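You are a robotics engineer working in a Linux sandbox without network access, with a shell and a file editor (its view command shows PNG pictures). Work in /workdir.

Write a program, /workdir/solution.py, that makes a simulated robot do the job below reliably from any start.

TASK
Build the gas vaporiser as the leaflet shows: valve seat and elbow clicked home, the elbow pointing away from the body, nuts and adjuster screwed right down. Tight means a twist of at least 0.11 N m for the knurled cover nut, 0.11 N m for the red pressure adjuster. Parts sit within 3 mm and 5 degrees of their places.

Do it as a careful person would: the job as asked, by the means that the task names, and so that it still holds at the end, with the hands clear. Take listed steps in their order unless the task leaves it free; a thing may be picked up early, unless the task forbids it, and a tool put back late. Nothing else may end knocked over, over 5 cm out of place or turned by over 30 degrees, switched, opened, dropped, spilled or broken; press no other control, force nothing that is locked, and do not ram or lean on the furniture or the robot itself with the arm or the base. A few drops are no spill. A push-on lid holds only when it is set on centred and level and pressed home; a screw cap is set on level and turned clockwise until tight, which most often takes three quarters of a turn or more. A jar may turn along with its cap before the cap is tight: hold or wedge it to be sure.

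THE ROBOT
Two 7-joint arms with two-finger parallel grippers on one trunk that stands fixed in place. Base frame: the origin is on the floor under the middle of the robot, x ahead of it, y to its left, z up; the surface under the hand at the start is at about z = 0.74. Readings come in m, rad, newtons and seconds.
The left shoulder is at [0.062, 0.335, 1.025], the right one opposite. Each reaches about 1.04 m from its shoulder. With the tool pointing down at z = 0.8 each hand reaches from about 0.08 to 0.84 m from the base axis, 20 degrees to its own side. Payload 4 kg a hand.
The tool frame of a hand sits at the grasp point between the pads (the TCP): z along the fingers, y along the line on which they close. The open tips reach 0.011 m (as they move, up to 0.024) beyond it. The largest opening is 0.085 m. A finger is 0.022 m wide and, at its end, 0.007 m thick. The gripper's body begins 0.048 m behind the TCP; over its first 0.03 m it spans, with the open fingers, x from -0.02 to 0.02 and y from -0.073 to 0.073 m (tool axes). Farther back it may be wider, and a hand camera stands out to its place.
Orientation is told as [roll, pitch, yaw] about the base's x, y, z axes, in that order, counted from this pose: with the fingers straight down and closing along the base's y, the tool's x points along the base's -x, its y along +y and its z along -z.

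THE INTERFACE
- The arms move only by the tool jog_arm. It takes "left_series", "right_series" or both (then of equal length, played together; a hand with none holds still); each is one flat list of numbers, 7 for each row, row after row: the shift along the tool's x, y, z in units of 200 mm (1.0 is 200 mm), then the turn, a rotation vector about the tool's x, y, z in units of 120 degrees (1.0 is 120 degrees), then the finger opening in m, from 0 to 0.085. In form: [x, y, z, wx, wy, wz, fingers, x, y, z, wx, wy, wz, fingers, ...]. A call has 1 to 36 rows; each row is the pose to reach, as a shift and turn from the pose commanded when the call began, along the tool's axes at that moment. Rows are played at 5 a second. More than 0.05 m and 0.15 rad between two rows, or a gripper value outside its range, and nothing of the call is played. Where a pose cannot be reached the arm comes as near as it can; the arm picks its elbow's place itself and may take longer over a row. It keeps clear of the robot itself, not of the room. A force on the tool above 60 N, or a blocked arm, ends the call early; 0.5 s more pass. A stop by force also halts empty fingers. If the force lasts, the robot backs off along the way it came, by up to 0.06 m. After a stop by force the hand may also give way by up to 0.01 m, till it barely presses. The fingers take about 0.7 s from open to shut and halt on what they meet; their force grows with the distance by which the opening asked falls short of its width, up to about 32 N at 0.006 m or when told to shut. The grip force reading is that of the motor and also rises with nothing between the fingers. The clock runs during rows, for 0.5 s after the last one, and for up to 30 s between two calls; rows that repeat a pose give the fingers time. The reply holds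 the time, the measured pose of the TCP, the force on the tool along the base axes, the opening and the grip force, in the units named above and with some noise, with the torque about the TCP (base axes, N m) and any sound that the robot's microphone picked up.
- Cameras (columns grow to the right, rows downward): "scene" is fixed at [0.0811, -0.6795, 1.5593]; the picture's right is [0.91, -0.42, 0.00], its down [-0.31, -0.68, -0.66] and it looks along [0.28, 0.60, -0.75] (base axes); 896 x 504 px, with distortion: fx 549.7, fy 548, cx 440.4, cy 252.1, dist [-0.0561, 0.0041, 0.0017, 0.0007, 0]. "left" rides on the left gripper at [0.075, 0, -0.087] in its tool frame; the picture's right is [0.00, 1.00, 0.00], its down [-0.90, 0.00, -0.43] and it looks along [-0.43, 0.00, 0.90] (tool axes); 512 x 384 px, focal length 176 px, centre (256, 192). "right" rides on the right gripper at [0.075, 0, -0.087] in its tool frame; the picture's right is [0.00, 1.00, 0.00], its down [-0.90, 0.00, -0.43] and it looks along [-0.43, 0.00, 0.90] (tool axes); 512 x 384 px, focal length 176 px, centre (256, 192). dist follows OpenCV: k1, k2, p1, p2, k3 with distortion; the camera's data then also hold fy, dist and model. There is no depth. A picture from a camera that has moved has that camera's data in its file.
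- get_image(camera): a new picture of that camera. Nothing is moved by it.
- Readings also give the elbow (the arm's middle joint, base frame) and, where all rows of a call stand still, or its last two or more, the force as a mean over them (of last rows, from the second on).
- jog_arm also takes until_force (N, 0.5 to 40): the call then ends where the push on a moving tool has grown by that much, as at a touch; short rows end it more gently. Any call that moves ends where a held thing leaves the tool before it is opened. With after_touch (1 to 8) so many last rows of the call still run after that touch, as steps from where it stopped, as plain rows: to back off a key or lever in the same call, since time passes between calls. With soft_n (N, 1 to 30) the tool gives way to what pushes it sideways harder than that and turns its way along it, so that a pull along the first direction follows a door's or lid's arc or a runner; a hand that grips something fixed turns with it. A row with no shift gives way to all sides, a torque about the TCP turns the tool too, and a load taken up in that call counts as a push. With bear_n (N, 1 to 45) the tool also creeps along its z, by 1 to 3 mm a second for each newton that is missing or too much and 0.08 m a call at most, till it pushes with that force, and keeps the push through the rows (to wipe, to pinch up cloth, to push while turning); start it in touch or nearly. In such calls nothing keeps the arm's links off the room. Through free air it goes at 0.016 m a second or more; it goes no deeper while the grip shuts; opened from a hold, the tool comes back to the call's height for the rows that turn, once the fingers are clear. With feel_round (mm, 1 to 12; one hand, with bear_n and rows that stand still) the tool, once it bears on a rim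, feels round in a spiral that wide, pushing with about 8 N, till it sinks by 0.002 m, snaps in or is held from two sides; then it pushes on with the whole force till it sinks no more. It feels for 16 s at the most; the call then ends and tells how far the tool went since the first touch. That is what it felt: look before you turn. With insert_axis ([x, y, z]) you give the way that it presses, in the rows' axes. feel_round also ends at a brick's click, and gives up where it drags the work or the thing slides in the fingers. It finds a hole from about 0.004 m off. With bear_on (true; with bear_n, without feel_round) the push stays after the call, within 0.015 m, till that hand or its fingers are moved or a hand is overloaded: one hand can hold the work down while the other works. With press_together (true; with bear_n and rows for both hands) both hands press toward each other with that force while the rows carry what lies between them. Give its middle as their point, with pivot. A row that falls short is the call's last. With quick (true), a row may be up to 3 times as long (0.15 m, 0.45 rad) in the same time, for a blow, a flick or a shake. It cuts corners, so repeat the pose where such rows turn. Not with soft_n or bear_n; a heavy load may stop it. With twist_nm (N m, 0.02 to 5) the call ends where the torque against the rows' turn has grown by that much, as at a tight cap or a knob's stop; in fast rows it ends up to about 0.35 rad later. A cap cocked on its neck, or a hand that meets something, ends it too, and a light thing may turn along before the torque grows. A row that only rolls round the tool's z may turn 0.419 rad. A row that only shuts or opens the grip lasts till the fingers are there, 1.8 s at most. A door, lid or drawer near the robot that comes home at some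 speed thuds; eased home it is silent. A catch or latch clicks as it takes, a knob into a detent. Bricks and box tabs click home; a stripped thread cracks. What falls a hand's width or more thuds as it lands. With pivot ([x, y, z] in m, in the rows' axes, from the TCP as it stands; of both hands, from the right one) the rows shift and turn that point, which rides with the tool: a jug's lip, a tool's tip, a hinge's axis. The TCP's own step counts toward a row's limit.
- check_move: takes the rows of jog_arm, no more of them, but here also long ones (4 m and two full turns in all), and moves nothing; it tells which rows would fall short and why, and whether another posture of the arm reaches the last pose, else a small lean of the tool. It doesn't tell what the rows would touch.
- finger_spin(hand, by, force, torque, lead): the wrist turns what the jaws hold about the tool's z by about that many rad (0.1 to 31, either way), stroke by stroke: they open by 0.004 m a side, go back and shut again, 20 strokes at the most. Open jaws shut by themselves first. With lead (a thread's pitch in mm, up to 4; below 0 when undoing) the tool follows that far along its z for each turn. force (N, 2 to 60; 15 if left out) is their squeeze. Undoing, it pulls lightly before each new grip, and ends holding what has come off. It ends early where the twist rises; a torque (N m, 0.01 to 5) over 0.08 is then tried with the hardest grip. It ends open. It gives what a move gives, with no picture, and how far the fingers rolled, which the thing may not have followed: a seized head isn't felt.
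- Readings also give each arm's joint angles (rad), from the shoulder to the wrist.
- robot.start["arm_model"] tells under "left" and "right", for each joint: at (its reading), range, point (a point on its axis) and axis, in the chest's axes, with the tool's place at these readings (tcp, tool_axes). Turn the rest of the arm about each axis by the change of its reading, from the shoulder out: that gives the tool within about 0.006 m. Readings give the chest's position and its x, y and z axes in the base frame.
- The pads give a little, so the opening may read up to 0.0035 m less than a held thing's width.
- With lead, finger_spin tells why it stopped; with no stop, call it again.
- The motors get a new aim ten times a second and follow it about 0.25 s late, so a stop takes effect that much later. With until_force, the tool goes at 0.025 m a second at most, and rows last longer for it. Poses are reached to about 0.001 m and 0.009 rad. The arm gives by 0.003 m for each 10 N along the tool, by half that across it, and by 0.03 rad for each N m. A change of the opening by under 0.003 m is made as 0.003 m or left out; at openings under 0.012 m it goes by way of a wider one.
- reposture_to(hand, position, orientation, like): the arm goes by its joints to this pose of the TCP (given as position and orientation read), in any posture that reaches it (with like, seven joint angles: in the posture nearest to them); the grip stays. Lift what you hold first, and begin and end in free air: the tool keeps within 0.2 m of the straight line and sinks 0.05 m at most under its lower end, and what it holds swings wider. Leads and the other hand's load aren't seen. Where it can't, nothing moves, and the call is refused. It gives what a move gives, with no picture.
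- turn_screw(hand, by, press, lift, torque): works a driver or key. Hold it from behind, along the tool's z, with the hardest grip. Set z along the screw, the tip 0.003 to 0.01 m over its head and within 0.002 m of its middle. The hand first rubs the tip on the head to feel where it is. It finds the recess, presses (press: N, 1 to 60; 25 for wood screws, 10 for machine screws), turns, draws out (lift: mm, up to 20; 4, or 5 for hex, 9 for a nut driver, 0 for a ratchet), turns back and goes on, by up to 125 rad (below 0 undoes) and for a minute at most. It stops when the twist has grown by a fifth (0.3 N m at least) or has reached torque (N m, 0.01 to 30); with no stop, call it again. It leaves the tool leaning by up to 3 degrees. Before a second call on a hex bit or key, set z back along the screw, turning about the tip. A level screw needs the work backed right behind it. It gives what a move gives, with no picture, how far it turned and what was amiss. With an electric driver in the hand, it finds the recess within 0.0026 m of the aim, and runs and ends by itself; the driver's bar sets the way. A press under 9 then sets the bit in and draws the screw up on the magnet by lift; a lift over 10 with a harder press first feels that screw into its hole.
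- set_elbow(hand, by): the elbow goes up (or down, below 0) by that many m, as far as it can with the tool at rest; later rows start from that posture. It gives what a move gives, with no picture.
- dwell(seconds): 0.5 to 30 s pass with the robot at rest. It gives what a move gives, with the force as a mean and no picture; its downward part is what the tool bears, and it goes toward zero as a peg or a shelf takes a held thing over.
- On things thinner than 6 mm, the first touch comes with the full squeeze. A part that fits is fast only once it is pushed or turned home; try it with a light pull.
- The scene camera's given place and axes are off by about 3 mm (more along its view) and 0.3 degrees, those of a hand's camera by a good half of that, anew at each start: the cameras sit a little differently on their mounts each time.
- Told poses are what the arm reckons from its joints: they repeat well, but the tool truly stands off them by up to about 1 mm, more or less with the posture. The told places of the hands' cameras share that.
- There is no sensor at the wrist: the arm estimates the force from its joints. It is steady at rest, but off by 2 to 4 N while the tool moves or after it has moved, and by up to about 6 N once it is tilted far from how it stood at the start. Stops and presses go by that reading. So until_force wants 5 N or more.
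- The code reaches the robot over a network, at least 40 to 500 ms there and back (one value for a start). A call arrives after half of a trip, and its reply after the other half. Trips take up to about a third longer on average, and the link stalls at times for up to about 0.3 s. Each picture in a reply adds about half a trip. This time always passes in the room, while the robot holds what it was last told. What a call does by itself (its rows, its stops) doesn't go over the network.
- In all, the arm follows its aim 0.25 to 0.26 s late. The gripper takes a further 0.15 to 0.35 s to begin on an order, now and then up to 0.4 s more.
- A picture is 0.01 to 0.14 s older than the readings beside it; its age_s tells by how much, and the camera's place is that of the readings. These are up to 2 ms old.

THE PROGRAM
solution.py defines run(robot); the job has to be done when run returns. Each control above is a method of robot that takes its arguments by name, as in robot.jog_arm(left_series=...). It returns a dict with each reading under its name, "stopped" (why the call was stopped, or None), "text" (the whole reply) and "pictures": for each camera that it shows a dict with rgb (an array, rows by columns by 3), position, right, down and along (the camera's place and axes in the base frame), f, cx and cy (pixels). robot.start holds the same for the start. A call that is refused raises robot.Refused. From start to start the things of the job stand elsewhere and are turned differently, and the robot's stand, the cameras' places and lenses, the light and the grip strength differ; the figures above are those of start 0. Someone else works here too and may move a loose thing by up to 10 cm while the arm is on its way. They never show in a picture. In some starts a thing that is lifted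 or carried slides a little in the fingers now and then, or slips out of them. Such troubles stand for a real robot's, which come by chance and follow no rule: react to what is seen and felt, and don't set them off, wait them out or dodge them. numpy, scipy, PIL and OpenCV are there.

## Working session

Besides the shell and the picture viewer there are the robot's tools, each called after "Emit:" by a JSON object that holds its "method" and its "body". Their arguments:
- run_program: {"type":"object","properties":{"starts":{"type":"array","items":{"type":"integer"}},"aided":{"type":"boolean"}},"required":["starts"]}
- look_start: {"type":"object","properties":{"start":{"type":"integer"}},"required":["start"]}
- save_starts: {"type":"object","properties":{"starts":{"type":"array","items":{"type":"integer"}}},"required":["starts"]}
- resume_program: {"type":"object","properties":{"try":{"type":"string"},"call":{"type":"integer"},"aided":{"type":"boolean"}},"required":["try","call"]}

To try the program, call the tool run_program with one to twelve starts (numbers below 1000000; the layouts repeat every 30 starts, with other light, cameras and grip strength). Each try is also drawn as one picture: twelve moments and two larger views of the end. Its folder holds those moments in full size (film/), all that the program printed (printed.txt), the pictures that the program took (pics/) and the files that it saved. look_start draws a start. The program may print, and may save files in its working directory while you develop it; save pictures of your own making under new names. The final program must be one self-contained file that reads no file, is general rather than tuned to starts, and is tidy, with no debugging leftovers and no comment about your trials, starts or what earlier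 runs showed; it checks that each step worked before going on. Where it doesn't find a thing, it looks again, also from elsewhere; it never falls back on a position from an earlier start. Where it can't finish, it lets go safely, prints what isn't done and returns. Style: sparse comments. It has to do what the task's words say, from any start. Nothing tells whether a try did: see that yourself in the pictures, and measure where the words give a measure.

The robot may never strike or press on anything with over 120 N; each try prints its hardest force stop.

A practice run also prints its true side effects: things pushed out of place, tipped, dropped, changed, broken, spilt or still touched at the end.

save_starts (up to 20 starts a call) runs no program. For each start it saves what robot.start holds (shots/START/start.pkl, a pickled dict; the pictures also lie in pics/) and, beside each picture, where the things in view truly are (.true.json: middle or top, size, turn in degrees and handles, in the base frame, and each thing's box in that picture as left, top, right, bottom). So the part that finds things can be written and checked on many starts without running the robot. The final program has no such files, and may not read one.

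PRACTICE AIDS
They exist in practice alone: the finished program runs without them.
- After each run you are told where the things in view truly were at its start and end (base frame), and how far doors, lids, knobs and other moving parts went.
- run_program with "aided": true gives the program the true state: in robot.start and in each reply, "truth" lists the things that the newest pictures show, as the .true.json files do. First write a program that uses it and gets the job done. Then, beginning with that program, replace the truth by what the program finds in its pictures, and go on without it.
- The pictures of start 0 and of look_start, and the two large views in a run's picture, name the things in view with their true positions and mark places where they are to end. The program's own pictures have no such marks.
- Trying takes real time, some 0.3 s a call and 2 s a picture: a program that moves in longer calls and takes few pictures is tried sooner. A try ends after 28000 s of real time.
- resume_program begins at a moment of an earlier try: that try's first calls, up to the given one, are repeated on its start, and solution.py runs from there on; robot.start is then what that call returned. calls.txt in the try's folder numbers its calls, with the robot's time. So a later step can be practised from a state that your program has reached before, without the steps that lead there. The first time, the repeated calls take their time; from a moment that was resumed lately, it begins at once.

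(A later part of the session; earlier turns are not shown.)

```bash
cd /workdir && sed -n 360,700p src/f_job.py; cat dev/log.py dev/mk.sh dev/sub.py
```

```text
        for arm in arms:
            for side in (0, np.pi):
                grip = Pose((step.shift, 0, kind.tips + tip_reach(kind.width)), down(side))
                first, grasp = min(((self.cost(arm, pose, kind.width + 0.016, thing.original), pose) for pose in
                                    (thing.pose @ Pose((0, 0, 0), rz(turn)) @ grip for turn in kind.turns)),
                                   key=lambda option: option[0])
                then = min(self.placing_cost(arm, step, turn, grip) for turn in step.turns)
                options.append((first + then + 0.4 * (arm is not self.active), arm, grasp, grip))
        best = min(options, key=lambda option: option[0])
        return best[1:] if best[0] < np.inf else (None, None, None)

    def placing_cost(self, arm, step, turn, grip):
        high, low = (self.bench.body @ step.place(z, turn) @ grip for z in (step.entry + 0.04, step.home))
        reaches = arm.reaches(high) and arm.reaches(low)
        return min(20, self.cost(arm, low, step.kind.width + 0.01, body=False)) if reaches else np.inf

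    def recover_stray(self, step, around):
        """Looks from three sides for a part that does not lie plainly on the table, and puts it there."""
        bench, kind, thing = self.bench, step.kind, None
        for _ in range(2):
            arm = self.nearest_arm(around)
            pictures = [Patches(self.look_down(arm, around + 0.045 * flat(a), 0.19 + kind.radius / 2, opening=0.085))
                        for a in rad([0, 120, 240])]
            bench.body = self.fit_body(pictures[0].view) or bench.find_body(pictures, 0.6) or bench.body
            thing = bench.find_stray(pictures, kind, around, bench.body @ step.place(step.rest)) or thing
            if thing is None or norm(thing.p - around) < 0.04:
                break
            around = thing.p
        if thing:
            self.lost = around if self.lost is None else self.lost
            bench.things = [other for other in bench.things
                            if other.kind is not kind or norm(other.p - thing.p) > kind.radius + 0.005] + [thing]
            try:
                self.retrieve(thing)
            finally:
                bench.forget(thing)
        self.lost = None
        return thing

    def account_for(self, step):
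        """After a drop, finds the part again, and takes back the steps whose parts it has knocked off."""
        bench, kind = self.bench, step.kind
        if self.lost is not None:
            arm, self.last_seen = self.nearest_arm(self.lost), self.lost
            bench.dropped.add(kind)
            known = [thing.p for thing in bench.things]
            bench.notice(Patches(self.look_down(arm, self.lost, 0.2, opening=0.085)))
            if not any(thing.kind is kind and thing.score > (0.7 if kind.rim else 0.45)
                       and all(norm(thing.p - p) > 0.005 for p in known) for thing in bench.things):
                self.recover_stray(step, self.lost)
            self.lost = None
        if self.shaken and bench.done and bench.done[-1].kind in (ROCKER, SPRING, NYLON):
            last = bench.done[-1]
            self.find_body(self.active)
            if not self.sits(self.active, last):
                self.lost = bench.body.p
                bench.done.pop()
                raise Setback(f'the {last.kind.name} was knocked out of its place')
        self.shaken = False

    def fetch(self, step):
        """Ends with the step's part upright in a hand that reaches its place."""
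        bench, kind = self.bench, step.kind
        for _ in range(10):
            known = self.seek(kind)
            if known is None:
                if not self.recover_stray(step, bench.body.p):
                    raise Setback(f'the {kind.name} was not found')
                continue
            if known.posture == 'upright':
                planned, grasp, _ = self.plan(step, known, self.arms)
                arm = planned or self.nearest_arm(known.p)
            else:
                planned, grasp, arm = None, None, self.arm_to_turn(known)
            thing = self.inspect(arm, known, grasp and yaw_of(grasp.R))
            if thing is None:
                bench.missed.append(known.p)
                if kind in bench.dropped:
                    self.recover_stray(step, known.p)
                continue
            _, grasp, grip = self.plan(step, thing, [arm]) if thing.posture == 'upright' else (None, None, None)
            if grasp and kind.necked and kind in bench.dropped and self.upside_down(arm, thing, grasp):
                thing.flip()
            if thing.posture != 'upright':
                self.turn_up(self.arm_to_turn(thing), thing)
            elif grasp:
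                hold = self.take(arm, thing, grasp)
                if kind not in (COVER, ELBOW):
                    hold.pose.R = grip.R.T
                hold.pose.p[1] = 0
                hold.pose.p[1] = self.in_hand(arm, arm.look()).p[1]
                return arm
            elif planned or not self.plan(step, thing, self.arms)[0]:
                self.relocate(arm, thing, lambda there: self.plan(step, there, self.arms)[0])
        raise Setback(f'the {kind.name} could not be taken')

    def line_up(self, arm, step):
        """Brings the held part over its place; returns the tool's pose with the part about to enter."""
        bench, grip = self.bench, arm.hold.pose.inv()
        for _ in range(3):
            turn = min(step.turns, key=lambda turn: self.placing_cost(arm, step, turn, grip))
            self.in_hand(arm, self.find_body(arm, yaw_of((bench.body @ step.place(0, turn) @ grip).R)))
            if self.placing_cost(arm, step, turn, grip) == np.inf:
                raise Setback(f'the place of the {step.kind.name} is out of reach')
            goal = bench.body @ step.place(step.entry + 0.0025, turn) @ grip
            self.travel(arm, goal, descend=False)
            view = arm.look()
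            self.in_hand(arm, view)
            body, score = fit([view], bench.shape, bench.body, [1e-3, 1e-3, 0, 0, 0, 0.005])
            if len(view.outline(bench.shape, body)[0]) < 20 or (score > 0.25 and norm(body.p - bench.body.p) < 0.0025):
                return goal
        raise Setback('the body does not stay in its place')

    def lower(self, arm, step, goal, feel_round):
        """Lowers the held part from a pose till it bears; returns how far it stays above its place."""
        def height():
            return (arm.tool @ arm.hold.pose.p)[2] - TABLE - step.rest

        arm.settle(goal, arm.hold.pose.p)
        arm.feel(arm.aim.shifted(-(height() + 0.005) * EZ), step=0.001)
        for options in ({}, {'feel_round': 2})[:1 + feel_round]:
            if height() > 0.0015:
                arm.bear(9, **options)
        above = height()
        arm.ease()
        return above

    def insert(self, arm, step):
        """Puts the held part into its place. If it catches, feels round, and then tries rings of spots."""
        for radius, spots in ((0, 0), (0.0009, 6), (0.0017, 10)):
            goal = self.line_up(arm, step)
            over = arm.aim
            shifts = [np.zeros(3)] + [radius * flat(2 * np.pi * i / spots) for i in range(spots)]
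            for shift in () if arm.feel(goal.shifted(0.004 * EZ)) else shifts:
                above = self.lower(arm, step, goal.shifted(shift), not spots)
                if abs(above) < 0.0022:
                    return
                arm.go(Pose(at_height(arm.aim.p, goal.p[2] + 0.004), arm.aim.R), step=0.01)
                if not 0 < above < step.entry - step.rest + 0.002:
                    break
            arm.go(Pose(at_height(arm.aim.p, over.p[2]), arm.aim.R), step=0.01)
        raise Setback(f'the {step.kind.name} does not go in')

    def sits(self, arm, step):
        """Whether a picture from where the hand is, or else one from above, shows the part in its place."""
        bench, done = self.bench, self.bench.done
        bench.done = done if step in done else done + [step]
        try:
            for look in (arm.look, lambda: self.find_body(arm)):
                view = look()
                bench.body = self.fit_body(view) or bench.body
                place = bench.body @ step.place(step.rest)
                pose, score = fit([view], step.kind.shape, place, [1e-3, 1e-3, 0, 0, 0, 0.03 * bool(step.kind.period)])
                if score > 0.25 and norm(pose.p - place.p) < 0.0025 and abs(wrap(pose.yaw - place.yaw)) < rad(4):
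                    return True
            return False
        finally:
            bench.done = done

    def regrip(self, arm, step):
        """Shuts the fingers on the inserted part again."""
        self.find_body(arm, yaw_of((self.bench.body @ self.seat).R))
        width = self.close_on(arm, self.bench.body @ self.seat, step.kind.width + 0.006)
        if abs(width - step.kind.width) > 0.003:
            raise Dropped(f'the {step.kind.name} is not in its place', arm.tool.p)

    def holds_fast(self, arm, step):
        """Tries the inserted part with a light pull, and keeps the fingers shut on it."""
        self.regrip(arm, step)
        start = arm.aim
        fast = arm.feel(start.shifted(0.005 * EZ), 6, 0.001)
        arm.move(start)
        return fast

    def take_out(self, arm, step, why):
        arm.hold, self.seat = self.hold, None
        arm.rise(step.entry - step.rest + 0.005)
        raise Setback(f'the {step.kind.name} {why}')

    def fell_in(self, arm, step):
        """Whether a part that slipped out over its place has come to rest there; if so, takes it again."""
        miss = (self.bench.body @ step.place(step.rest)).p - arm.tool @ self.hold.pose.p
        seat, arm.hold = self.bench.body.inv() @ arm.tool.shifted(miss), None
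        if norm(miss[:2]) > 0.006:
            return False
        arm.rise(0.04)
        try:
            if not self.sits(arm, step):
                return False
        except Setback:
            return False
        self.seat = seat
        self.regrip(arm, step)
        return True

    def put_in(self, step):
        """Brings a part to its place. A threaded one stays between the jaws; any other is let go and checked."""
        self.account_for(step)
        arm = self.fetch(step)
        self.clicks, self.turns, self.hold = 0, 0.0, arm.hold
        try:
            self.insert(arm, step)
            self.seat = self.bench.body.inv() @ arm.tool
        except Dropped:
            if not self.fell_in(arm, step):
                raise
        if step.lead:
            return
        arm.release(0.008 if step.kind.rim else 0.005)
        arm.rise(0.04)
        if not self.sits(arm, step) and step not in self.redone:
            self.redone.add(step)
            self.regrip(arm, step)
            if not self.clicks:
                self.take_out(arm, step, 'does not sit right')
            arm.release(0.005)
            arm.rise(0.04)

    def click_home(self, arm, step):
        """Presses on the part with shut fingers. If no click is heard, a light pull tells whether it holds."""
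        top = self.bench.body @ step.place(step.rest + step.kind.height + tip_reach(0))
        press = min((top @ Pose((0, 0, 0), down(side)) for side in (0, np.pi)),
                    key=lambda pose: self.cost(arm, pose, 0, body=False) + abs(arm.winding(pose) - arm.winding(arm.aim)))
        self.travel(arm, press, 0, descend=False)
        arm.grip(0)
        if arm.feel(press.shifted(-0.004 * EZ), 6, 0.002) and abs(arm.tool.p[2] - press.p[2]) < 0.004:
            for force in (32, 40, 45):
                arm.bear(force)
                if self.clicks:
                    break
            arm.ease()
        arm.rise(0.04)
        if not self.clicks:
            if not self.holds_fast(arm, step):
                self.take_out(arm, step, 'did not click')
            arm.release(0.005)
            arm.rise(0.04)

    def screw_down(self, arm, step):
        """Runs the thread down, tightens it while pressing the body to the table, then tries the twist."""
        if arm.opening > 0 or arm.width < step.kind.width / 2:
            self.regrip(arm, step)
        travel = (step.rest - step.home) / MM / step.lead
        limit = max(self.turns, travel) + 4
        while self.turns < limit:
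            rolled, seated = arm.spin(4 * np.pi, 0.08, step.lead)
            self.turns += max(0.25, rolled / (2 * np.pi))
            self.seat.p[2] = arm.tool.p[2] - TABLE
            if seated and self.turns < travel - 2.5:
                break
            if seated:
                arm.grip(0)
                arm.bear(8)
                arm.play([arm.aim @ Pose((0, 0, 0), rz(rad(a))) for a in (0, 3, 6, 9, 12, 12)], bear_n=8)
                arm.ease()
                arm.grip(step.kind.width + 0.008)
                if arm.spin(0.2, 0.13, step.lead)[1]:
                    return arm.rise(0.04)
        if not self.holds_fast(arm, step):
            self.take_out(arm, step, 'does not take the thread')
        raise Setback(f'the {step.kind.name} does not come down tight')

    def install(self):
        step = self.step
        if self.seat is None:
            self.put_in(step)
        if step.lead:
            self.screw_down(self.active, step)
        elif step.clicks:
            self.click_home(self.active, step)
        self.bench.done.append(step)
        self.seat = None

    def recover(self, error):
        """Gets clear and puts down what is still in the hand."""
        arm = self.active
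        if isinstance(error, Dropped):
            arm.hold, self.seat, self.lost = None, None, error.where
            self.shaken |= norm(self.lost - self.bench.body.p) < 0.08 + self.step.kind.radius
        if not arm.hold and arm.tool.p[2] < TABLE + 0.14:
            if arm.opening < 0.003 < arm.width:
                arm.grip(arm.width + 0.006)
            arm.move(arm.aim.shifted(0.05 * EZ), step=0.02)
            arm.resync()
        if isinstance(error, Stalled):
            self.park(arm)
        if arm.hold:
            self.lost = None
            try:
                self.put_aside(arm)
            except Blocked:
                self.lost = at_height(arm.tool.p, TABLE)
                arm.release(0.008)
                raise

    def attempt(self, action):
        error = None
        for _ in range(10):
            try:
                if error and self.active:
                    self.recover(error)
                return action()
            except Setback as setback:
                print(f'Trying again: {setback}')
                error = setback
        raise error

    def prepare(self):
        for arm in self.arms:
            arm.repose(arm.parking)
        self.active = None
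        self.survey()
        for arm in self.arms[::-1]:
            self.calibrate(arm)

    def build(self):
        self.attempt(self.prepare)
        for _ in range(2 * len(STEPS)):
            self.attempt(self.install)
            if len(self.bench.done) == len(STEPS):
                return
        raise Setback('parts keep coming out of their places')

    def stand_clear(self):
        arm = self.active
        for action in (lambda: self.recover(None), lambda: arm.hold and arm.release(0.008), lambda: self.park(arm)):
            try:
                action()
            except Setback as setback:
                print(setback)


def run(robot):
    job = Job(robot)
    try:
        job.build()
    except Setback as error:
        print('Not done:', ', '.join(step.kind.name for step in STEPS if step not in job.bench.done), f'({error})')
    if job.active:
        job.stand_clear()


# ======== development hooks
import pickle, json, time, traceback, os
LOG=open('log.txt','w')
def log(*a): LOG.write(' '.join(map(str,a))+'\n'); LOG.flush()
print=log
NAMES={'filter':'bronze filter thimble','valve seat':'brass valve seat','rocker':'valve rocker','diaphragm':'orange bossed diaphragm','spring':'blue main spring','spring seat':'nylon spring seat','cover':'black tower cover','nut':'knurled cover nut','adjuster':'red pressure adjuster','elbow':'green outlet elbow'}
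DEV=dict(n=0,truth=[],job=None,tag='')
def mm(v): return '('+' '.join(f'{x/MM:.1f}' for x in v)+')'
class Spy:
    def __init__(s,robot): s.r=robot; s.start=robot.start; s.Refused=robot.Refused; s.calls=open('trace.txt','w'); s.n=0
    def __getattr__(s,name):
        def call(**kw):
            r=getattr(s.r,name)(**kw); s.n+=1
            if 'truth' in r: DEV['truth']=r['truth']
            j=DEV['job']; a=j and j.active
            extra=' / '.join(l for l in r['text'].split('\n') if not l.startswith(('left','right','time','chest'))) if name!='get_image' else ''
            opts={k:v for k,v in kw.items() if not k.endswith('series')}
            if a and a.name+'_position' in r:
                h=a.name; line=f"{s.n} {r['time']} {DEV['tag']} {name} {opts} {h} {r[h+'_position']} {r[h+'_orientation']} F{r[h+'_contact_force']} w{r[h+'_width']} q{np.round(r[h+'_joint angles'],1).tolist()} | {extra[:200]}"
                if a.hold:
                    tool=Pose(r[h+'_position'],Rotation.from_euler('xyz',r[h+'_orientation']).as_matrix()@TOOL_DOWN)
                    t=tr(a.hold.kind,tool.p)
                    if t: line+=f" || inhand {mm(tool.inv()@np.array(t['centre']))} tilt {t['tilt']} z {t['foot_top_z']}"
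                s.calls.write(line+'\n'); s.calls.flush()
                if 'heard' in r['text'] or name=='finger_spin' or 'feel_round' in kw or 'left the tool' in r['text']:
                    t=[t for t in DEV['truth'] if 'body' in t['name'] or norm(np.array(t['centre'][:2])-r[h+'_position'][:2])<0.02]
                    log('     ',r['time'],name,kw.get('bear_n',''),kw.get('torque',''),extra[:170].replace('the twist at the wrist rose to the torque asked for','TWIST'),'|',' '.join(f"{u['name'].split()[-1]} {u['yaw']:.0f} {u['foot_top_z'][0]}" for u in t if 'body' in u['name'] or u['name'] in (NAMES['nut'],NAMES['adjuster'])) if name=='finger_spin' else '')
            return r
        return call
def tr(kind,p):
    T=[t for t in DEV['truth'] if t['name']==NAMES[kind.name]]
    return min(T,key=lambda t:norm(np.array(t['centre'][:2])-p[:2])) if T else None
_look=Arm.look
def look(self):
    v=_look(self); DEV['n']+=1; v.n=DEV['n']; b=self.job.bench
    d=dict(pic=dict(f=v.f,cx=256.,cy=192.,position=v.told.p,right=v.told.R[:,0],down=v.told.R[:,1],along=v.told.R[:,2]),png=cv2.imencode('.png',v.rgb)[1],pose={'h':(v.tool.p,v.tool.R)},w={'h':v.width},mount=v.mount.copy(),truth=DEV['truth'],done=[STEPS.index(s) for s in b.done],body=b.body and (b.body.p,b.body.R),leaflet=b.leaflet and (b.leaflet[0].p,b.leaflet[0].R,b.leaflet[1]),hold=self.hold and (self.hold.kind.name,self.hold.pose.p.copy(),self.hold.pose.R.copy()),by=[f.name for f in traceback.extract_stack()[-7:-1]],tag=DEV['tag'])
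    os.makedirs('views',exist_ok=True); pickle.dump(d,open(f'views/{v.n:03d}.pkl','wb'))
    return v
Arm.look=look
_fit=fit
def fit(*a,**k):
    r=_fit(*a,**k); DEV['fit']=r; return r
def hook(cls,name,before=None,after=None):
    f=getattr(cls,name)
    def g(self,*a,**k):
        c=before(self,*a,**k) if before else None
        try: r=f(self,*a,**k)
        except Setback as e:
            if after: after(self,e,c,*a,**k)
            raise
        if after: after(self,r,c,*a,**k)
        return r
    setattr(cls,name,g)
def desc(t):
    u=tr(t.kind,t.p)
    return f"{t.kind.name} {t.posture} {t.p[:2].round(3)} s{t.score:.2f} v{t.view.n}"+(f" err{mm(t.p[:2]-u['centre'][:2])} tilt{u['tilt']}" if u else '')
def begin(j): step=j.step; DEV['tag']=step.kind.name.replace(' ','_'); log(f"== {j.reading['time']} {step.kind.name}")
def strayed(b,r,c,pics,kind,around,place):
    DEV['strays']=DEV.get('strays',[])+[dict(views=[p.view.n for p in pics],kind=kind.name,around=around,place=(place.p,place.R),things=[(t.kind.name,t.posture,t.p,t.pose.p,t.pose.R,t.score) for t in b.things])]; pickle.dump(DEV['strays'],open('strays.pkl','wb'))
    u=tr(kind,r.p if r else around)
    log('  NOTE stray',kind.name,f'v{pics[0].view.n}',r and f"s{r.score:.2f} at{mm(b.body.inv()@(r.pose@(0,0,kind.height/2)))} tilt{np.degrees(np.arccos(r.pose.R[2,2])):.0f}",u and f"truth{mm(b.body.inv()@np.array(u['centre']))} tilt{u['tilt']}")
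hook(Bench,'find_stray',None,strayed)
hook(Hands,'retrieve',lambda j,*a:log('  NOTE retrieve'))
hook(Job,'install',begin)
hook(Hands,'survey',None,lambda j,r,c:log('survey',j.reading['time'],j.bench.body and (j.bench.body.p[:2].round(3),round(np.degrees(j.bench.body.yaw))),j.bench.leaflet and (j.bench.leaflet[0].p[:2].round(3),round(j.bench.leaflet[1],2)),[f'{t.kind.name[-6:]} {t.score:.2f}' for t in j.bench.things]))
hook(Hands,'calibrate',None,lambda j,r,c,a:log('cal',a.name,mm(a.mount[:3]),np.degrees(a.mount[3:]).round(2),round(DEV['fit'][1],2),mm(j.bench.body.p[:2])))
hook(Hands,'inspect',None,lambda j,r,c,a,t,*x:log('  inspect',a.name,desc(r) if isinstance(r,Thing) else f'{r} v{DEV["n"]} for {desc(t)}'))
hook(Hands,'in_hand',None,lambda j,r,c,a,v:log(f"    hand v{v.n} {mm(a.hold.pose.p)} d{mm((v.tool.inv()@DEV['fit'][0]).p[:2]-a.hold.pose.p[:2])} s{DEV['fit'][1]:.2f}"))
hook(Hands,'fit_body',lambda j,v,*a:j.bench.body,lambda j,r,c,v,*a:log(f"    body v{v.n} d{mm(DEV['fit'][0].p-c.p)} {np.degrees(DEV['fit'][0].yaw-c.yaw):.1f} s{DEV['fit'][1]:.2f}"))
hook(Hands,'relocate',lambda j,*a:log('  relocate'))
hook(Hands,'turn_up',lambda j,*a:log('  turn_up'))
hook(Hands,'upside_down',None,lambda j,r,c,*a:log('  upside_down',r))
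hook(Job,'fell_in',None,lambda j,r,c,*a:log('  NOTE fell_in',r))
hook(Job,'regrip',lambda j,*a:log('  regrip'))
hook(Hands,'set_down',lambda j,*a:log('  set_down'))
def felt(a,r,c,*x,**k):
    if a.hold and a.tool.p[2]>TABLE+0.035 and norm(a.tool.p[:2]-a.job.bench.body.p[:2])<0.1 and (r is not False or len(x)<2 and k): log('    foot',mm(a.job.bench.body.inv()@(a.tool@a.hold.pose.p)),r)
hook(Arm,'feel',None,felt); hook(Arm,'bear',None,felt)
def sat(j,r,c,a,step):
    place=j.bench.body@step.place(step.rest); u=tr(step.kind,place.p)
    log(f"  sits {r} v{DEV['n']} d{mm(DEV['fit'][0].p[:2]-place.p[:2])} {np.degrees(wrap(DEV['fit'][0].yaw-place.yaw)):.1f} s{DEV['fit'][1]:.2f}",u and f"truth {mm((j.bench.body.inv()@np.array(u['centre']))[:2])} foot {(u['foot_top_z'][0]-TABLE)/MM:.0f} tilt {u['tilt']} yaw {np.degrees(wrap(rad(u['yaw'])-j.bench.body.yaw)):.0f}")
hook(Job,'sits',None,sat)
_init=Hands.__init__
def init(self,robot): _init(self,robot); DEV['job']=self
Hands.__init__=init
_run=run
def run(robot):
    t=time.time()
    try: _run(Spy(robot))
    except Exception: log(traceback.format_exc())
    log('END',DEV['job'].reading['time'],'done',len(DEV['job'].bench.done),'real',round(time.time()-t))
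#!/bin/bash
cd /workdir; cat src/[a-y]_*.py "$@" > solution.py; python -c "exec(open('solution.py').read().replace(\"open('log.txt','w')\",'None'))"
def sub(f,a,b):
    s=open(f).read(); assert s.count(a)==1,(f,a,s.count(a)); open(f,'w').write(s.replace(a,b))
def between(f,a,b,new):
    s=open(f).read(); assert s.count(a)==1,(f,a,s.count(a)); i=s.index(a); j=s.index(b,i) if b else len(s); open(f,'w').write(s[:i]+new+s[j:])
A,B,C,D,E,F=['/workdir/src/'+n for n in ('a_core.py','b_view.py','c_parts.py','d_arm.py','e_bench.py','f_job.py')]
```

```bash
cd /workdir && ls runs | tail -30; cat dev/sm.sh dev/tr.sh; grep -n "finger_spin\|Trying\|==" runs/020_start11/log.txt | sed -n 1,60p | cut -c1-260
```

```text
016_start4
016_start5
017_start0
017_start1
017_start2
017_start3
018_start1
018_start2
018_start4
018_start5
019_start1
019_start3
019_start4
019_start5
019_start6
019_start7
019_start8
019_start9
020_start10
020_start11
020_start12
020_start13
020_start14
020_start15
020_start16
020_start17
020_start18
020_start19
020_start4
020_start6
#!/bin/bash
# short summary of runs
for r in /workdir/runs/$1; do echo "#### $(basename $r)"; grep -E 'Trying|Not done|END|Error|Traceback|File|sits False|upside|regrip|relocate|turn_up|inspect.*None|left the tool|^==|NOTE' $r/log.txt | sed 's/; the commanded pose.*//' | cut -c1-${3:-120} | awk '/^==/{h=$0;next} {if(h){print h;h=""} print}' > /tmp/sm.txt; n=${2:-14}; if [ $(wc -l < /tmp/sm.txt) -gt $((n+2)) ]; then head -$n /tmp/sm.txt; echo ...; tail -2 /tmp/sm.txt; else cat /tmp/sm.txt; fi; done
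#!/bin/bash
# trace lines of a run between two times
awk -v a=$2 -v b=$3 '$2>=a && $2<=b' /workdir/runs/$1*/trace.txt | sed -E 's/ q\[[^]]*\]//; s/; the commanded pose is now the measured one//; s/the force on the tool changed by as much as was asked/touch/; s/jog_arm //; s/\{\} //; s/, /,/g' | cut -c1-${4:-200}
6:== 87.7 filter
17:Trying again: the filter slipped out of the fingers
18:== 116.3 filter
29:Trying again: the filter was not found
30:== 440.7 filter
34:Trying again: a finger came down on something
35:== 673.3 filter
44:Trying again: the filter is caught
45:== 775.5 filter
49:Trying again: the filter is caught
50:== 811.1 filter
67:== 918.6 valve seat
77:== 964.6 rocker
86:== 1008.7 diaphragm
109:== 1117.7 spring
121:== 1172.4 spring seat
130:== 1198.8 cover
139:== 1234.2 nut
146:      1306.3 finger_spin  0.08 fingers rolled: 12.566 / strokes: 5 | body -57 0.74 nut 152 0.794
147:      1364.8 finger_spin  0.08 fingers rolled: 12.566 / strokes: 5 | body -56 0.74 nut 160 0.792
148:      1422.6 finger_spin  0.08 fingers rolled: 12.566 / strokes: 5 | body -56 0.74 nut 160 0.79
149:      1443.2 finger_spin  0.08 fingers rolled: 0.192 / strokes: 2 / stopped: TWIST | body -57 0.74 nut 141 0.79
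150:      1462.7 finger_spin  0.13 fingers rolled: 0.0 / strokes: 2 / stopped: TWIST | body -57 0.74 nut 129 0.79
151:== 1463.9 nut
158:      1538.5 finger_spin  0.08 fingers rolled: 12.566 / strokes: 5 | body -57 0.74 nut 127 0.794
159:      1597.1 finger_spin  0.08 fingers rolled: 12.566 / strokes: 5 | body -57 0.74 nut 128 0.792
160:      1641.9 finger_spin  0.08 fingers rolled: 6.632 / strokes: 3 / stopped: the grip shut on nothing | body -57 0.74 nut 123 0.791
161:Trying again: there is nothing between the jaws to turn
162:== 1643.1 nut
165:Trying again: the nut is not in its place
167:== 1649.2 nut
171:Trying again: the nut is caught
172:== 1684.7 nut
176:Trying again: the nut is caught
177:== 1717.8 nut
181:Trying again: the nut is caught
182:== 1756.5 nut
186:Trying again: the nut is caught
187:== 1793.7 nut
191:Trying again: the nut is caught
192:== 1830.3 nut
196:Trying again: the nut is caught
197:== 1863.2 nut
201:Trying again: the nut is caught
202:== 1899.1 nut
206:Trying again: the nut is caught
```

```bash
cd /workdir && bash dev/tr.sh 020_start11 1234 1650 230 | grep -v get_image
```

```text
545 1234.2 cover right [0.5521,-0.0302,0.8732] [0.005,-0.002,-2.558] F[0.4,0.0,-0.9] w0.0525 | 
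547 1236.8 nut right [0.3704,-0.1733,0.8164] [-0.002,-0.002,-2.354] F[0.9,0.2,-0.2] w0.0365 | 
549 1239.5 nut right [0.3703,-0.1732,0.8256] [0.0,0.0,-2.354] F[-1.2,0.1,-2.1] w0.0368 | 
550 1240.5 nut right [0.4236,-0.1194,0.8251] [0.0,-0.005,-2.355] F[0.2,-0.6,-0.9] w0.0365 | 
551 1243.6 nut {'until_force': 8} right [0.4234,-0.1196,0.7685] [0.0,0.007,-2.354] F[0.4,-0.1,-0.4] w0.0365 | 
552 1245.0 nut right [0.4231,-0.1197,0.7682] [0.0,0.005,-2.354] F[0.2,-0.1,-0.3] w0.0195 | 
553 1246.0 nut right [0.4235,-0.1196,0.7886] [0.0,0.005,-2.354] F[0.4,0.7,-2.6] w0.0195 |  || inhand (-0.0 -0.8 21.6) tilt 0 z [0.76,0.773]
555 1247.3 nut right [0.4231,-0.12,0.8266] [0.0,0.007,-2.355] F[1.5,-0.2,-2.1] w0.0195 |  || inhand (0.5 -0.8 21.6) tilt 0 z [0.798,0.811]
556 1248.8 nut right [0.5031,-0.0868,0.8434] [0.0,0.0,-2.309] F[0.3,0.5,-1.8] w0.0195 |  || inhand (0.5 -0.6 21.4) tilt 0 z [0.815,0.828]
558 1250.1 nut right [0.5027,-0.0869,0.8734] [-0.002,0.0,-2.309] F[-0.7,-0.3,-2.4] w0.0195 |  || inhand (0.2 -1.1 21.4) tilt 0 z [0.845,0.858]
559 1251.6 nut right [0.6163,-0.044,0.8732] [-0.002,-0.002,-2.3] F[0.5,-0.2,-1.6] w0.0195 |  || inhand (0.6 -0.8 21.2) tilt 1 z [0.845,0.859]
561 1254.2 nut {'until_force': 7} right [0.6158,-0.0443,0.831] [-0.002,-0.002,-2.3] F[0.4,0.7,-0.5] w0.0195 |  || inhand (0.5 -1.4 21.0) tilt 0 z [0.803,0.816]
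562 1255.5 nut right [0.6162,-0.0439,0.8272] [-0.002,0.0,-2.3] F[0.3,0.0,-1.1] w0.0195 |  || inhand (0.5 -0.7 21.2) tilt 0 z [0.799,0.812]
563 1257.7 nut {'until_force': 7} right [0.6162,-0.0435,0.8237] [-0.002,0.0,-2.3] F[-2.5,-1.0,4.3] w0.0195 |  || inhand (0.2 -0.4 21.7) tilt 0 z [0.796,0.809]
564 1306.3 nut finger_spin {'hand': 'right','by': 12.566370614359172,'force': 20,'torque': 0.08,'lead': 1.0} right [0.6162,-0.0429,0.8233] [-0.007,-0.007,0.84] F[0.6,-0.1,-3.2] w0.0304 | fingers rolled: 12.566 / strokes: 5
565 1364.8 nut finger_spin {'hand': 'right','by': 12.566370614359172,'force': 20,'torque': 0.08,'lead': 1.0} right [0.6157,-0.0419,0.8224] [-0.018,-0.002,0.833] F[-0.1,1.4,-1.9] w0.0294 | fingers rolled: 12.566 / strokes: 5
566 1422.6 nut finger_spin {'hand': 'right','by': 12.566370614359172,'force': 20,'torque': 0.08,'lead': 1.0} right [0.6156,-0.0426,0.8215] [-0.024,0.005,0.824] F[0.5,1.6,-1.5] w0.0288 | fingers rolled: 12.566 / strokes: 5
567 1443.2 nut finger_spin {'hand': 'right','by': 12.566370614359172,'force': 20,'torque': 0.08,'lead': 1.0} right [0.6157,-0.0429,0.8218] [0.019,0.012,-2.637] F[0.0,1.3,-2.1] w0.0288 | fingers rolled: 0.192 / strokes: 2 / stopped
568 1444.4 nut right [0.6157,-0.0429,0.8218] [0.019,0.012,-2.637] F[0.2,1.6,-2.2] w0.0182 | 
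569 1446.6 nut {'bear_n': 8} right [0.6156,-0.0429,0.8218] [0.019,0.014,-2.637] F[-3.9,-0.9,8.4] w0.0182 | 
570 1448.5 nut {'bear_n': 8} right [0.6158,-0.0428,0.8216] [0.019,0.021,-2.84] F[-4.0,-3.0,9.1] w0.0182 | 
571 1449.5 nut right [0.6158,-0.0428,0.8216] [0.019,0.021,-2.843] F[-3.6,-2.5,6.7] w0.0182 | 
572 1451.2 nut right [0.6158,-0.0428,0.8215] [0.018,0.019,-2.843] F[-0.4,-0.6,-1.6] w0.0275 | 
573 1462.7 nut finger_spin {'hand': 'right','by': 0.2,'force': 20,'torque': 0.13,'lead': 1.0} right [0.6158,-0.0428,0.8216] [0.017,0.019,-2.85] F[0.9,-0.1,-1.9] w0.0288 | fingers rolled: 0.0 / strokes: 2 / stopped: the twist at th
574 1463.9 nut right [0.6157,-0.0427,0.8614] [0.017,0.019,-2.85] F[0.3,0.8,-2.6] w0.0288 | 
575 1464.9 nut right [0.6154,-0.0428,0.8733] [0.017,0.019,-2.85] F[0.7,0.5,-1.5] w0.0288 | 
576 1467.7 nut right [0.3299,-0.192,0.8168] [0.0,0.0,-2.878] F[-0.4,-0.1,-1.2] w0.0355 | 
578 1470.5 nut right [0.3302,-0.1919,0.8256] [0.0,0.003,-2.876] F[0.4,0.2,-2.2] w0.0355 | 
579 1471.5 nut right [0.4025,-0.1719,0.8255] [0.0,-0.002,-2.876] F[-0.8,1.1,-3.1] w0.0355 | 
580 1474.5 nut {'until_force': 8} right [0.4028,-0.1717,0.7683] [0.0,0.002,-2.876] F[-0.3,0.8,-0.9] w0.0355 | 
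581 1476.0 nut right [0.4029,-0.1717,0.7684] [0.0,0.002,-2.885] F[-0.6,0.7,-1.1] w0.0198 | 
582 1477.0 nut right [0.403,-0.1713,0.7892] [0.0,0.002,-2.885] F[0.6,1.4,-1.8] w0.0198 |  || inhand (-0.9 -0.5 21.2) tilt 0 z [0.761,0.774]
584 1478.3 nut right [0.4028,-0.1716,0.8258] [0.0,0.002,-2.885] F[0.6,0.9,-2.6] w0.0198 |  || inhand (-0.7 -0.8 21.8) tilt 0 z [0.798,0.811]
585 1480.0 nut right [0.4893,-0.0711,0.8433] [0.001,0.0,-2.56] F[0.9,0.4,-2.5] w0.0198 |  || inhand (-0.2 -0.3 21.3) tilt 0 z [0.815,0.828]
587 1481.1 nut right [0.4896,-0.0711,0.8489] [0.002,-0.002,-2.562] F[0.4,0.1,-2.6] w0.0198 |  || inhand (-0.4 -0.5 21.9) tilt 0 z [0.821,0.834]
588 1482.1 nut right [0.4895,-0.0166,0.8492] [0.003,-0.002,-2.562] F[-0.4,-0.5,-1.4] w0.0198 |  || inhand (-0.0 -0.8 21.2) tilt 0 z [0.821,0.834]
590 1483.8 nut {'until_force': 7} right [0.4895,-0.0161,0.8318] [0.002,0.0,-2.562] F[0.5,0.8,-2.1] w0.0198 |  || inhand (-0.4 -0.4 21.8) tilt 0 z [0.804,0.817]
591 1485.0 nut right [0.4897,-0.0158,0.8278] [0.002,0.0,-2.562] F[0.8,0.2,-2.1] w0.0198 |  || inhand (-0.1 -1.1 21.8) tilt 0 z [0.8,0.813]
592 1486.3 nut right [0.4888,-0.0164,0.8281] [0.002,0.0,-2.562] F[-0.5,0.1,-1.0] w0.0198 |  || inhand (-0.5 -0.8 21.1) tilt 0 z [0.8,0.813]
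593 1487.5 nut right [0.4895,-0.0159,0.8278] [0.002,0.0,-2.562] F[0.6,0.1,-2.1] w0.0198 |  || inhand (0.1 -1.1 21.8) tilt 0 z [0.8,0.813]
594 1490.0 nut {'until_force': 7} right [0.4887,-0.0166,0.8241] [0.002,-0.002,-2.562] F[0.4,0.3,-0.4] w0.0198 | stopped in row 9 (right hand): touch; the commanded pose now lies on the row's line,as far along as the tool got || in
595 1538.5 nut finger_spin {'hand': 'right','by': 12.566370614359172,'force': 20,'torque': 0.08,'lead': 1.0} right [0.4885,-0.017,0.8239] [0.0,-0.009,0.585] F[0.6,0.4,-2.0] w0.0307 | fingers rolled: 12.566 / strokes: 5
596 1597.1 nut finger_spin {'hand': 'right','by': 12.566370614359172,'force': 20,'torque': 0.08,'lead': 1.0} right [0.4886,-0.0169,0.8243] [-0.011,-0.011,0.58] F[-0.7,0.9,-0.9] w0.0307 | fingers rolled: 12.566 / strokes: 5
597 1641.9 nut finger_spin {'hand': 'right','by': 12.566370614359172,'force': 20,'torque': 0.08,'lead': 1.0} right [0.488,-0.0172,0.8269] [-0.005,0.009,-2.911] F[0.5,0.5,-0.7] w0.0 | fingers rolled: 6.632 / strokes: 3 / stopped: t
598 1643.1 nut right [0.4881,-0.0167,0.8769] [-0.005,0.009,-2.911] F[1.1,0.2,-2.0] w0.0 | 
599 1644.6 nut right [0.4906,-0.0709,0.8434] [0.002,0.0,-2.559] F[-0.1,1.9,-2.2] w0.0 | 
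601 1645.9 nut right [0.4894,-0.0167,0.8336] [0.003,-0.002,-2.561] F[1.0,0.3,-1.4] w0.0259 | 
602 1647.0 nut {'until_force': 8} right [0.4886,-0.0173,0.8241] [0.002,0.0,-2.561] F[0.8,0.3,-1.6] w0.0259 | 
603 1648.2 nut right [0.4894,-0.0169,0.8267] [0.002,0.003,-2.566] F[-0.4,1.2,3.1] w0.0 | 
604 1649.2 nut right [0.489,-0.0172,0.8596] [0.002,0.003,-2.566] F[0.1,0.5,-1.8] w0.0 | stopped in row 3 (right hand): the held thing left the tool
```

```bash
cd /workdir && ls -t dev | head -8; for f in $(ls -t dev/*.py | head -2); do echo "--- $f"; cat $f; done; cat dev/off.py; cat dev/t12.py dev/stray.py
```

```text
x_drop.py
log.py
ins.py
t12.py
stray.py
sd.py
off.py
t9.py
--- dev/x_drop.py
# forced drops near the body: one for each kind in DROP
DROP=dict(kinds=None,near=(0.0,0.11))
_insert=Job.insert; rng=np.random.default_rng()
dropped=set()
def insert(j,arm,step):
    if step not in dropped and (step.kind is not NUT or step.at in STUDS[::2]):
        dropped.add(step); b=j.bench
        for _ in range(30):
            r=rng.uniform(*DROP['near'])+0.5*step.kind.radius*bool(step.kind.rim); p=b.body.p+r*flat(rng.uniform(0,6.3))
            goal=Pose(at_height(p,TABLE+0.103),arm.aim.R)
            if arm.reaches(goal) and p[0]>0.36: break
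        else: return _insert(j,arm,step)
        j.travel(arm,goal,descend=False); arm.hold,h=None,arm.hold; arm.grip(h.width+0.02); arm.grip(0); arm.hold=h
        u=tr(step.kind,p); log('NOTE forced drop at',mm(b.body.inv()@arm.tool.p))
        raise Dropped('forced',arm.tool.p)
    return _insert(j,arm,step)
Job.insert=insert
_attempt=Job.attempt
def attempt(j,action):
    try: _attempt(j,action)
    except Setback as e:
        log('NOTE FAILED',j.step.kind.name,e)
        try: j.recover(e)
        except Setback: pass
        j.seat=j.lost=None; j.bench.done.append(j.step)
Job.attempt=attempt
--- dev/log.py


# ======== development hooks
import pickle, json, time, traceback, os
LOG=open('log.txt','w')
def log(*a): LOG.write(' '.join(map(str,a))+'\n'); LOG.flush()
print=log
NAMES={'filter':'bronze filter thimble','valve seat':'brass valve seat','rocker':'valve rocker','diaphragm':'orange bossed diaphragm','spring':'blue main spring','spring seat':'nylon spring seat','cover':'black tower cover','nut':'knurled cover nut','adjuster':'red pressure adjuster','elbow':'green outlet elbow'}
DEV=dict(n=0,truth=[],job=None,tag='')
def mm(v): return '('+' '.join(f'{x/MM:.1f}' for x in v)+')'
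class Spy:
    def __init__(s,robot): s.r=robot; s.start=robot.start; s.Refused=robot.Refused; s.calls=open('trace.txt','w'); s.n=0
    def __getattr__(s,name):
        def call(**kw):
            r=getattr(s.r,name)(**kw); s.n+=1
            if 'truth' in r: DEV['truth']=r['truth']
            j=DEV['job']; a=j and j.active
            extra=' / '.join(l for l in r['text'].split('\n') if not l.startswith(('left','right','time','chest'))) if name!='get_image' else ''
            opts={k:v for k,v in kw.items() if not k.endswith('series')}
            if a and a.name+'_position' in r:
                h=a.name; line=f"{s.n} {r['time']} {DEV['tag']} {name} {opts} {h} {r[h+'_position']} {r[h+'_orientation']} F{r[h+'_contact_force']} w{r[h+'_width']} q{np.round(r[h+'_joint angles'],1).tolist()} | {extra[:200]}"
                if a.hold:
                    tool=Pose(r[h+'_position'],Rotation.from_euler('xyz',r[h+'_orientation']).as_matrix()@TOOL_DOWN)
                    t=tr(a.hold.kind,tool.p)
                    if t: line+=f" || inhand {mm(tool.inv()@np.array(t['centre']))} tilt {t['tilt']} z {t['foot_top_z']}"
                s.calls.write(line+'\n'); s.calls.flush()
                if 'heard' in r['text'] or name=='finger_spin' or 'feel_round' in kw or 'left the tool' in r['text']:
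                    t=[t for t in DEV['truth'] if 'body' in t['name'] or norm(np.array(t['centre'][:2])-r[h+'_position'][:2])<0.02]
                    log('     ',r['time'],name,kw.get('bear_n',''),kw.get('torque',''),extra[:170].replace('the twist at the wrist rose to the torque asked for','TWIST'),'|',' '.join(f"{u['name'].split()[-1]} {u['yaw']:.0f} {u['foot_top_z'][0]}" for u in t if 'body' in u['name'] or u['name'] in (NAMES['nut'],NAMES['adjuster'])) if name=='finger_spin' else '')
            return r
        return call
def tr(kind,p):
    T=[t for t in DEV['truth'] if t['name']==NAMES[kind.name]]
    return min(T,key=lambda t:norm(np.array(t['centre'][:2])-p[:2])) if T else None
_look=Arm.look
def look(self):
    v=_look(self); DEV['n']+=1; v.n=DEV['n']; b=self.job.bench
    d=dict(pic=dict(f=v.f,cx=256.,cy=192.,position=v.told.p,right=v.told.R[:,0],down=v.told.R[:,1],along=v.told.R[:,2]),png=cv2.imencode('.png',v.rgb)[1],pose={'h':(v.tool.p,v.tool.R)},w={'h':v.width},mount=v.mount.copy(),truth=DEV['truth'],done=[STEPS.index(s) for s in b.done],body=b.body and (b.body.p,b.body.R),leaflet=b.leaflet and (b.leaflet[0].p,b.leaflet[0].R,b.leaflet[1]),hold=self.hold and (self.hold.kind.name,self.hold.pose.p.copy(),self.hold.pose.R.copy()),by=[f.name for f in traceback.extract_stack()[-7:-1]],tag=DEV['tag'])
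    os.makedirs('views',exist_ok=True); pickle.dump(d,open(f'views/{v.n:03d}.pkl','wb'))
    return v
Arm.look=look
_fit=fit
def fit(*a,**k):
    r=_fit(*a,**k); DEV['fit']=r; return r
def hook(cls,name,before=None,after=None):
    f=getattr(cls,name)
    def g(self,*a,**k):
        c=before(self,*a,**k) if before else None
        try: r=f(self,*a,**k)
        except Setback as e:
            if after: after(self,e,c,*a,**k)
            raise
        if after: after(self,r,c,*a,**k)
        return r
    setattr(cls,name,g)
def desc(t):
    u=tr(t.kind,t.p)
    return f"{t.kind.name} {t.posture} {t.p[:2].round(3)} s{t.score:.2f} v{t.view.n}"+(f" err{mm(t.p[:2]-u['centre'][:2])} tilt{u['tilt']}" if u else '')
def begin(j): step=j.step; DEV['tag']=step.kind.name.replace(' ','_'); log(f"== {j.reading['time']} {step.kind.name}")
def strayed(b,r,c,pics,kind,around,place):
    DEV['strays']=DEV.get('strays',[])+[dict(views=[p.view.n for p in pics],kind=kind.name,around=around,place=(place.p,place.R),things=[(t.kind.name,t.posture,t.p,t.pose.p,t.pose.R,t.score) for t in b.things])]; pickle.dump(DEV['strays'],open('strays.pkl','wb'))
    u=tr(kind,r.p if r else around)
    log('  NOTE stray',kind.name,f'v{pics[0].view.n}',r and f"s{r.score:.2f} at{mm(b.body.inv()@(r.pose@(0,0,kind.height/2)))} tilt{np.degrees(np.arccos(r.pose.R[2,2])):.0f}",u and f"truth{mm(b.body.inv()@np.array(u['centre']))} tilt{u['tilt']}")
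hook(Bench,'find_stray',None,strayed)
hook(Hands,'retrieve',lambda j,*a:log('  NOTE retrieve'))
hook(Job,'install',begin)
hook(Hands,'survey',None,lambda j,r,c:log('survey',j.reading['time'],j.bench.body and (j.bench.body.p[:2].round(3),round(np.degrees(j.bench.body.yaw))),j.bench.leaflet and (j.bench.leaflet[0].p[:2].round(3),round(j.bench.leaflet[1],2)),[f'{t.kind.name[-6:]} {t.score:.2f}' for t in j.bench.things]))
hook(Hands,'calibrate',None,lambda j,r,c,a:log('cal',a.name,mm(a.mount[:3]),np.degrees(a.mount[3:]).round(2),round(DEV['fit'][1],2),mm(j.bench.body.p[:2])))
hook(Hands,'inspect',None,lambda j,r,c,a,t,*x:log('  inspect',a.name,desc(r) if isinstance(r,Thing) else f'{r} v{DEV["n"]} for {desc(t)}'))
hook(Hands,'in_hand',None,lambda j,r,c,a,v:log(f"    hand v{v.n} {mm(a.hold.pose.p)} d{mm((v.tool.inv()@DEV['fit'][0]).p[:2]-a.hold.pose.p[:2])} s{DEV['fit'][1]:.2f}"))
hook(Hands,'fit_body',lambda j,v,*a:j.bench.body,lambda j,r,c,v,*a:log(f"    body v{v.n} d{mm(DEV['fit'][0].p-c.p)} {np.degrees(DEV['fit'][0].yaw-c.yaw):.1f} s{DEV['fit'][1]:.2f}"))
hook(Hands,'relocate',lambda j,*a:log('  relocate'))
hook(Hands,'turn_up',lambda j,*a:log('  turn_up'))
hook(Hands,'upside_down',None,lambda j,r,c,*a:log('  upside_down',r))
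hook(Job,'fell_in',None,lambda j,r,c,*a:log('  NOTE fell_in',r))
hook(Job,'regrip',lambda j,*a:log('  regrip'))
hook(Hands,'set_down',lambda j,*a:log('  set_down'))
def felt(a,r,c,*x,**k):
    if a.hold and a.tool.p[2]>TABLE+0.035 and norm(a.tool.p[:2]-a.job.bench.body.p[:2])<0.1 and (r is not False or len(x)<2 and k): log('    foot',mm(a.job.bench.body.inv()@(a.tool@a.hold.pose.p)),r)
hook(Arm,'feel',None,felt); hook(Arm,'bear',None,felt)
def sat(j,r,c,a,step):
    place=j.bench.body@step.place(step.rest); u=tr(step.kind,place.p)
    log(f"  sits {r} v{DEV['n']} d{mm(DEV['fit'][0].p[:2]-place.p[:2])} {np.degrees(wrap(DEV['fit'][0].yaw-place.yaw)):.1f} s{DEV['fit'][1]:.2f}",u and f"truth {mm((j.bench.body.inv()@np.array(u['centre']))[:2])} foot {(u['foot_top_z'][0]-TABLE)/MM:.0f} tilt {u['tilt']} yaw {np.degrees(wrap(rad(u['yaw'])-j.bench.body.yaw)):.0f}")
hook(Job,'sits',None,sat)
_init=Hands.__init__
def init(self,robot): _init(self,robot); DEV['job']=self
Hands.__init__=init
_run=run
def run(robot):
    t=time.time()
    try: _run(Spy(robot))
    except Exception: log(traceback.format_exc())
    log('END',DEV['job'].reading['time'],'done',len(DEV['job'].bench.done),'real',round(time.time()-t))
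import sys,glob,pickle,json,re
sys.path.insert(0,'/workdir/dev')
for f in sorted(glob.glob('/workdir/src/[a-y]_*.py')): exec(open(f).read(),globals())
def pk(f,h,mount=None):
    d=pickle.load(open(f,'rb'))
    return View(d['pic'],Pose(*d['pose'][h]),d.get('w',{h:0.085})[h],np.zeros(6) if mount is None else mount)
def draw(view,shape,pose,r=50,size=400,gain=1.2,centre=None):
    s=size/2/r; u,v=view.project(pose.p if centre is None else centre)
    M=np.array([[s,0,-(u-r)*s],[0,s,-(v-r)*s]])
    im=np.clip(cv2.warpAffine(view.rgb[:,:,::-1],M,(size,size),flags=cv2.INTER_CUBIC)*float(gain),0,255).astype(np.uint8)
    if shape:
        for q in (view.outline(shape,pose)[1]-[u-r,v-r])*s: cv2.circle(im,tuple(np.round(q*16).astype(int)),16,(255,0,255),-1,cv2.LINE_AA,4)
    return im
def grid(ims,n):
    ims=list(ims)
    while len(ims)%n: ims.append(np.zeros_like(ims[0]))
    return np.vstack([np.hstack(ims[i:i+n]) for i in range(0,len(ims),n)])
def tune(views,make,G,pose,sigma,ks=(3,2,2,1.5,1.5),fixed=()):
    from scipy.optimize import least_squares
    K=[k for k in G if k not in fixed]; x=np.array([G[k] for k in K],float); x0=x.copy()
    poses=pose if isinstance(pose,list) else [pose]*len(views)
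    y=np.zeros(6); sg=np.array(sigma,float)
    def sh(x): return make({**G,**dict(zip(K,x))})
    for k in ks:
        obs=[]
        for v,p0 in zip(views,poses):
            p=p0@Pose(y[:3]*sg[:3],rot(y[3:]*sg[3:])); eye=p.inv()@v.camera.p
            P0,T=sh(x)(eye); P=p@P0; ok=v.sees(P); uv=v.project(P); t=v.project(P+1e-4*T@p.R.T)-uv; n=np.c_[t[:,1],-t[:,0]]/norm(t,axis=1)[:,None]
            off,c=v.edges(uv,n,k); ok&=c>0.05
            Jx=[]
            for i in range(len(x)):
                for e in (1e-3,-1e-3):
                    P1=sh(x+e*np.eye(len(x))[i])(eye)[0]
                    if len(P1)==len(P0): break
                Jx.append((P1-P0)/e)
            obs.append((v,p0,P0[ok],np.array(Jx)[:,ok],(uv+n*off[:,None])[ok],n[ok]))
        def res(z):
            return np.concatenate([((v.project(p0@Pose(z[:3]*sg[:3],rot(z[3:6]*sg[3:]))@(P0+np.tensordot(z[6:]-x,J,1)))-q)*n).sum(1) for v,p0,P0,J,q,n in obs]+[z[:6]*0.3,(z[6:]-x0)*0.2])
        r=least_squares(res,np.r_[y,x],loss='cauchy',f_scale=k/4); y,x=r.x[:6],r.x[6:]
    print({k:round(float(a),2) for k,a in zip(K,x)},'res',np.median(abs(r.fun)).round(2),(y*sg*1e3).round(1))
    return sh(x),[p0@Pose(y[:3]*sg[:3],rot(y[3:]*sg[3:])) for p0 in poses]
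def pv(f):
    d=pickle.load(open(f,'rb'))
    return View(d['pic'],d['w']['h'],d['mount'])
def lv(run,n):
    d=pickle.load(open(glob.glob(f'/workdir/runs/{run}*/views/{n:03d}.pkl')[0],'rb')); d['pic']['rgb']=cv2.imdecode(d['png'],1)
    v=View(d['pic'],d['w']['h'],d['mount']); v.d=d; v.n=n
    b=Bench(); b.done=[STEPS[i] for i in d['done']]; b.body=d['body'] and Pose(*d['body']); b.leaflet=d['leaflet'] and (Pose(*d['leaflet'][:2]),d['leaflet'][2]); v.b=b
    return v
KN={k.name:k for k in KINDS}
exec(open('/workdir/dev/stray.py').read())
import time
kinds=sys.argv[2].split(',') if len(sys.argv)>2 and sys.argv[2] else None
for run,s,V,b,kind,t in cases(sys.argv[1],kinds):
    t0=time.time(); P=[Patches(v) for v in V]
    r=b.find_stray(P,kind,s['around'],Pose(*s['place']))
    c=b.body.inv()@np.array(t['centre'])
    out=f"{run} v{V[0].n} {kind.name[:9]:9} true{np.round(c/MM).astype(int)} t{t['tilt']:.0f} | "
    if r:
        m=r.pose@(0,0,kind.height/2); out+=f"s{r.score:.2f} err{norm(m-t['centre'])/MM:.0f} t{np.degrees(np.arccos(r.pose.R[2,2])):.0f}"+(f" at{np.round(b.body.inv()@m/MM).astype(int)}" if norm(m-t['centre'])>0.008 else '')
    print(out,f'{time.time()-t0:.0f}s',flush=True)
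exec(open('/workdir/dev/off.py').read())
NAMES={'filter':'bronze filter thimble','valve seat':'brass valve seat','rocker':'valve rocker','diaphragm':'orange bossed diaphragm','spring':'blue main spring','spring seat':'nylon spring seat','cover':'black tower cover','nut':'knurled cover nut','adjuster':'red pressure adjuster','elbow':'green outlet elbow'}
def cases(pattern,kinds=None):
    """distinct true stray states with their pictures"""
    seen=set()
    for r in sorted(glob.glob('/workdir/runs/'+pattern)):
        run=r.split('/')[-1]
        try: S=pickle.load(open(r+'/strays.pkl','rb'))
        except FileNotFoundError: continue
        for s in S:
            if kinds and s['kind'] not in kinds: continue
            V=[lv(run,n) for n in s['views']]; b=V[0].b; kind=KN[s['kind']]
            done=[b.body@st.place(st.home+kind.height/2).p for st in b.done if st.kind is kind]
            T=[t for v in V for t in v.d['truth'] if t['name']==NAMES[kind.name] and all(norm(np.array(t['centre'])-p)>0.012 for p in done)]
            if not T: continue
            t=min(T,key=lambda t:norm(np.array(t['centre'][:2])-s['around'][:2])); key=(run,kind.name,tuple(np.round(np.array(t['centre'])/0.012)))
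            if key in seen or norm(np.array(t['centre'][:2])-s['around'][:2])>0.1: continue
            seen.add(key)
            b.things=[]
            for k,po,p,pp,pR,sc in s['things']:
                x=Thing(KN[k],po,Pose(p),Pose(p).inv()@Pose(pp,pR),sc,V[0]); b.things.append(x)
            yield run,s,V,b,kind,t
```

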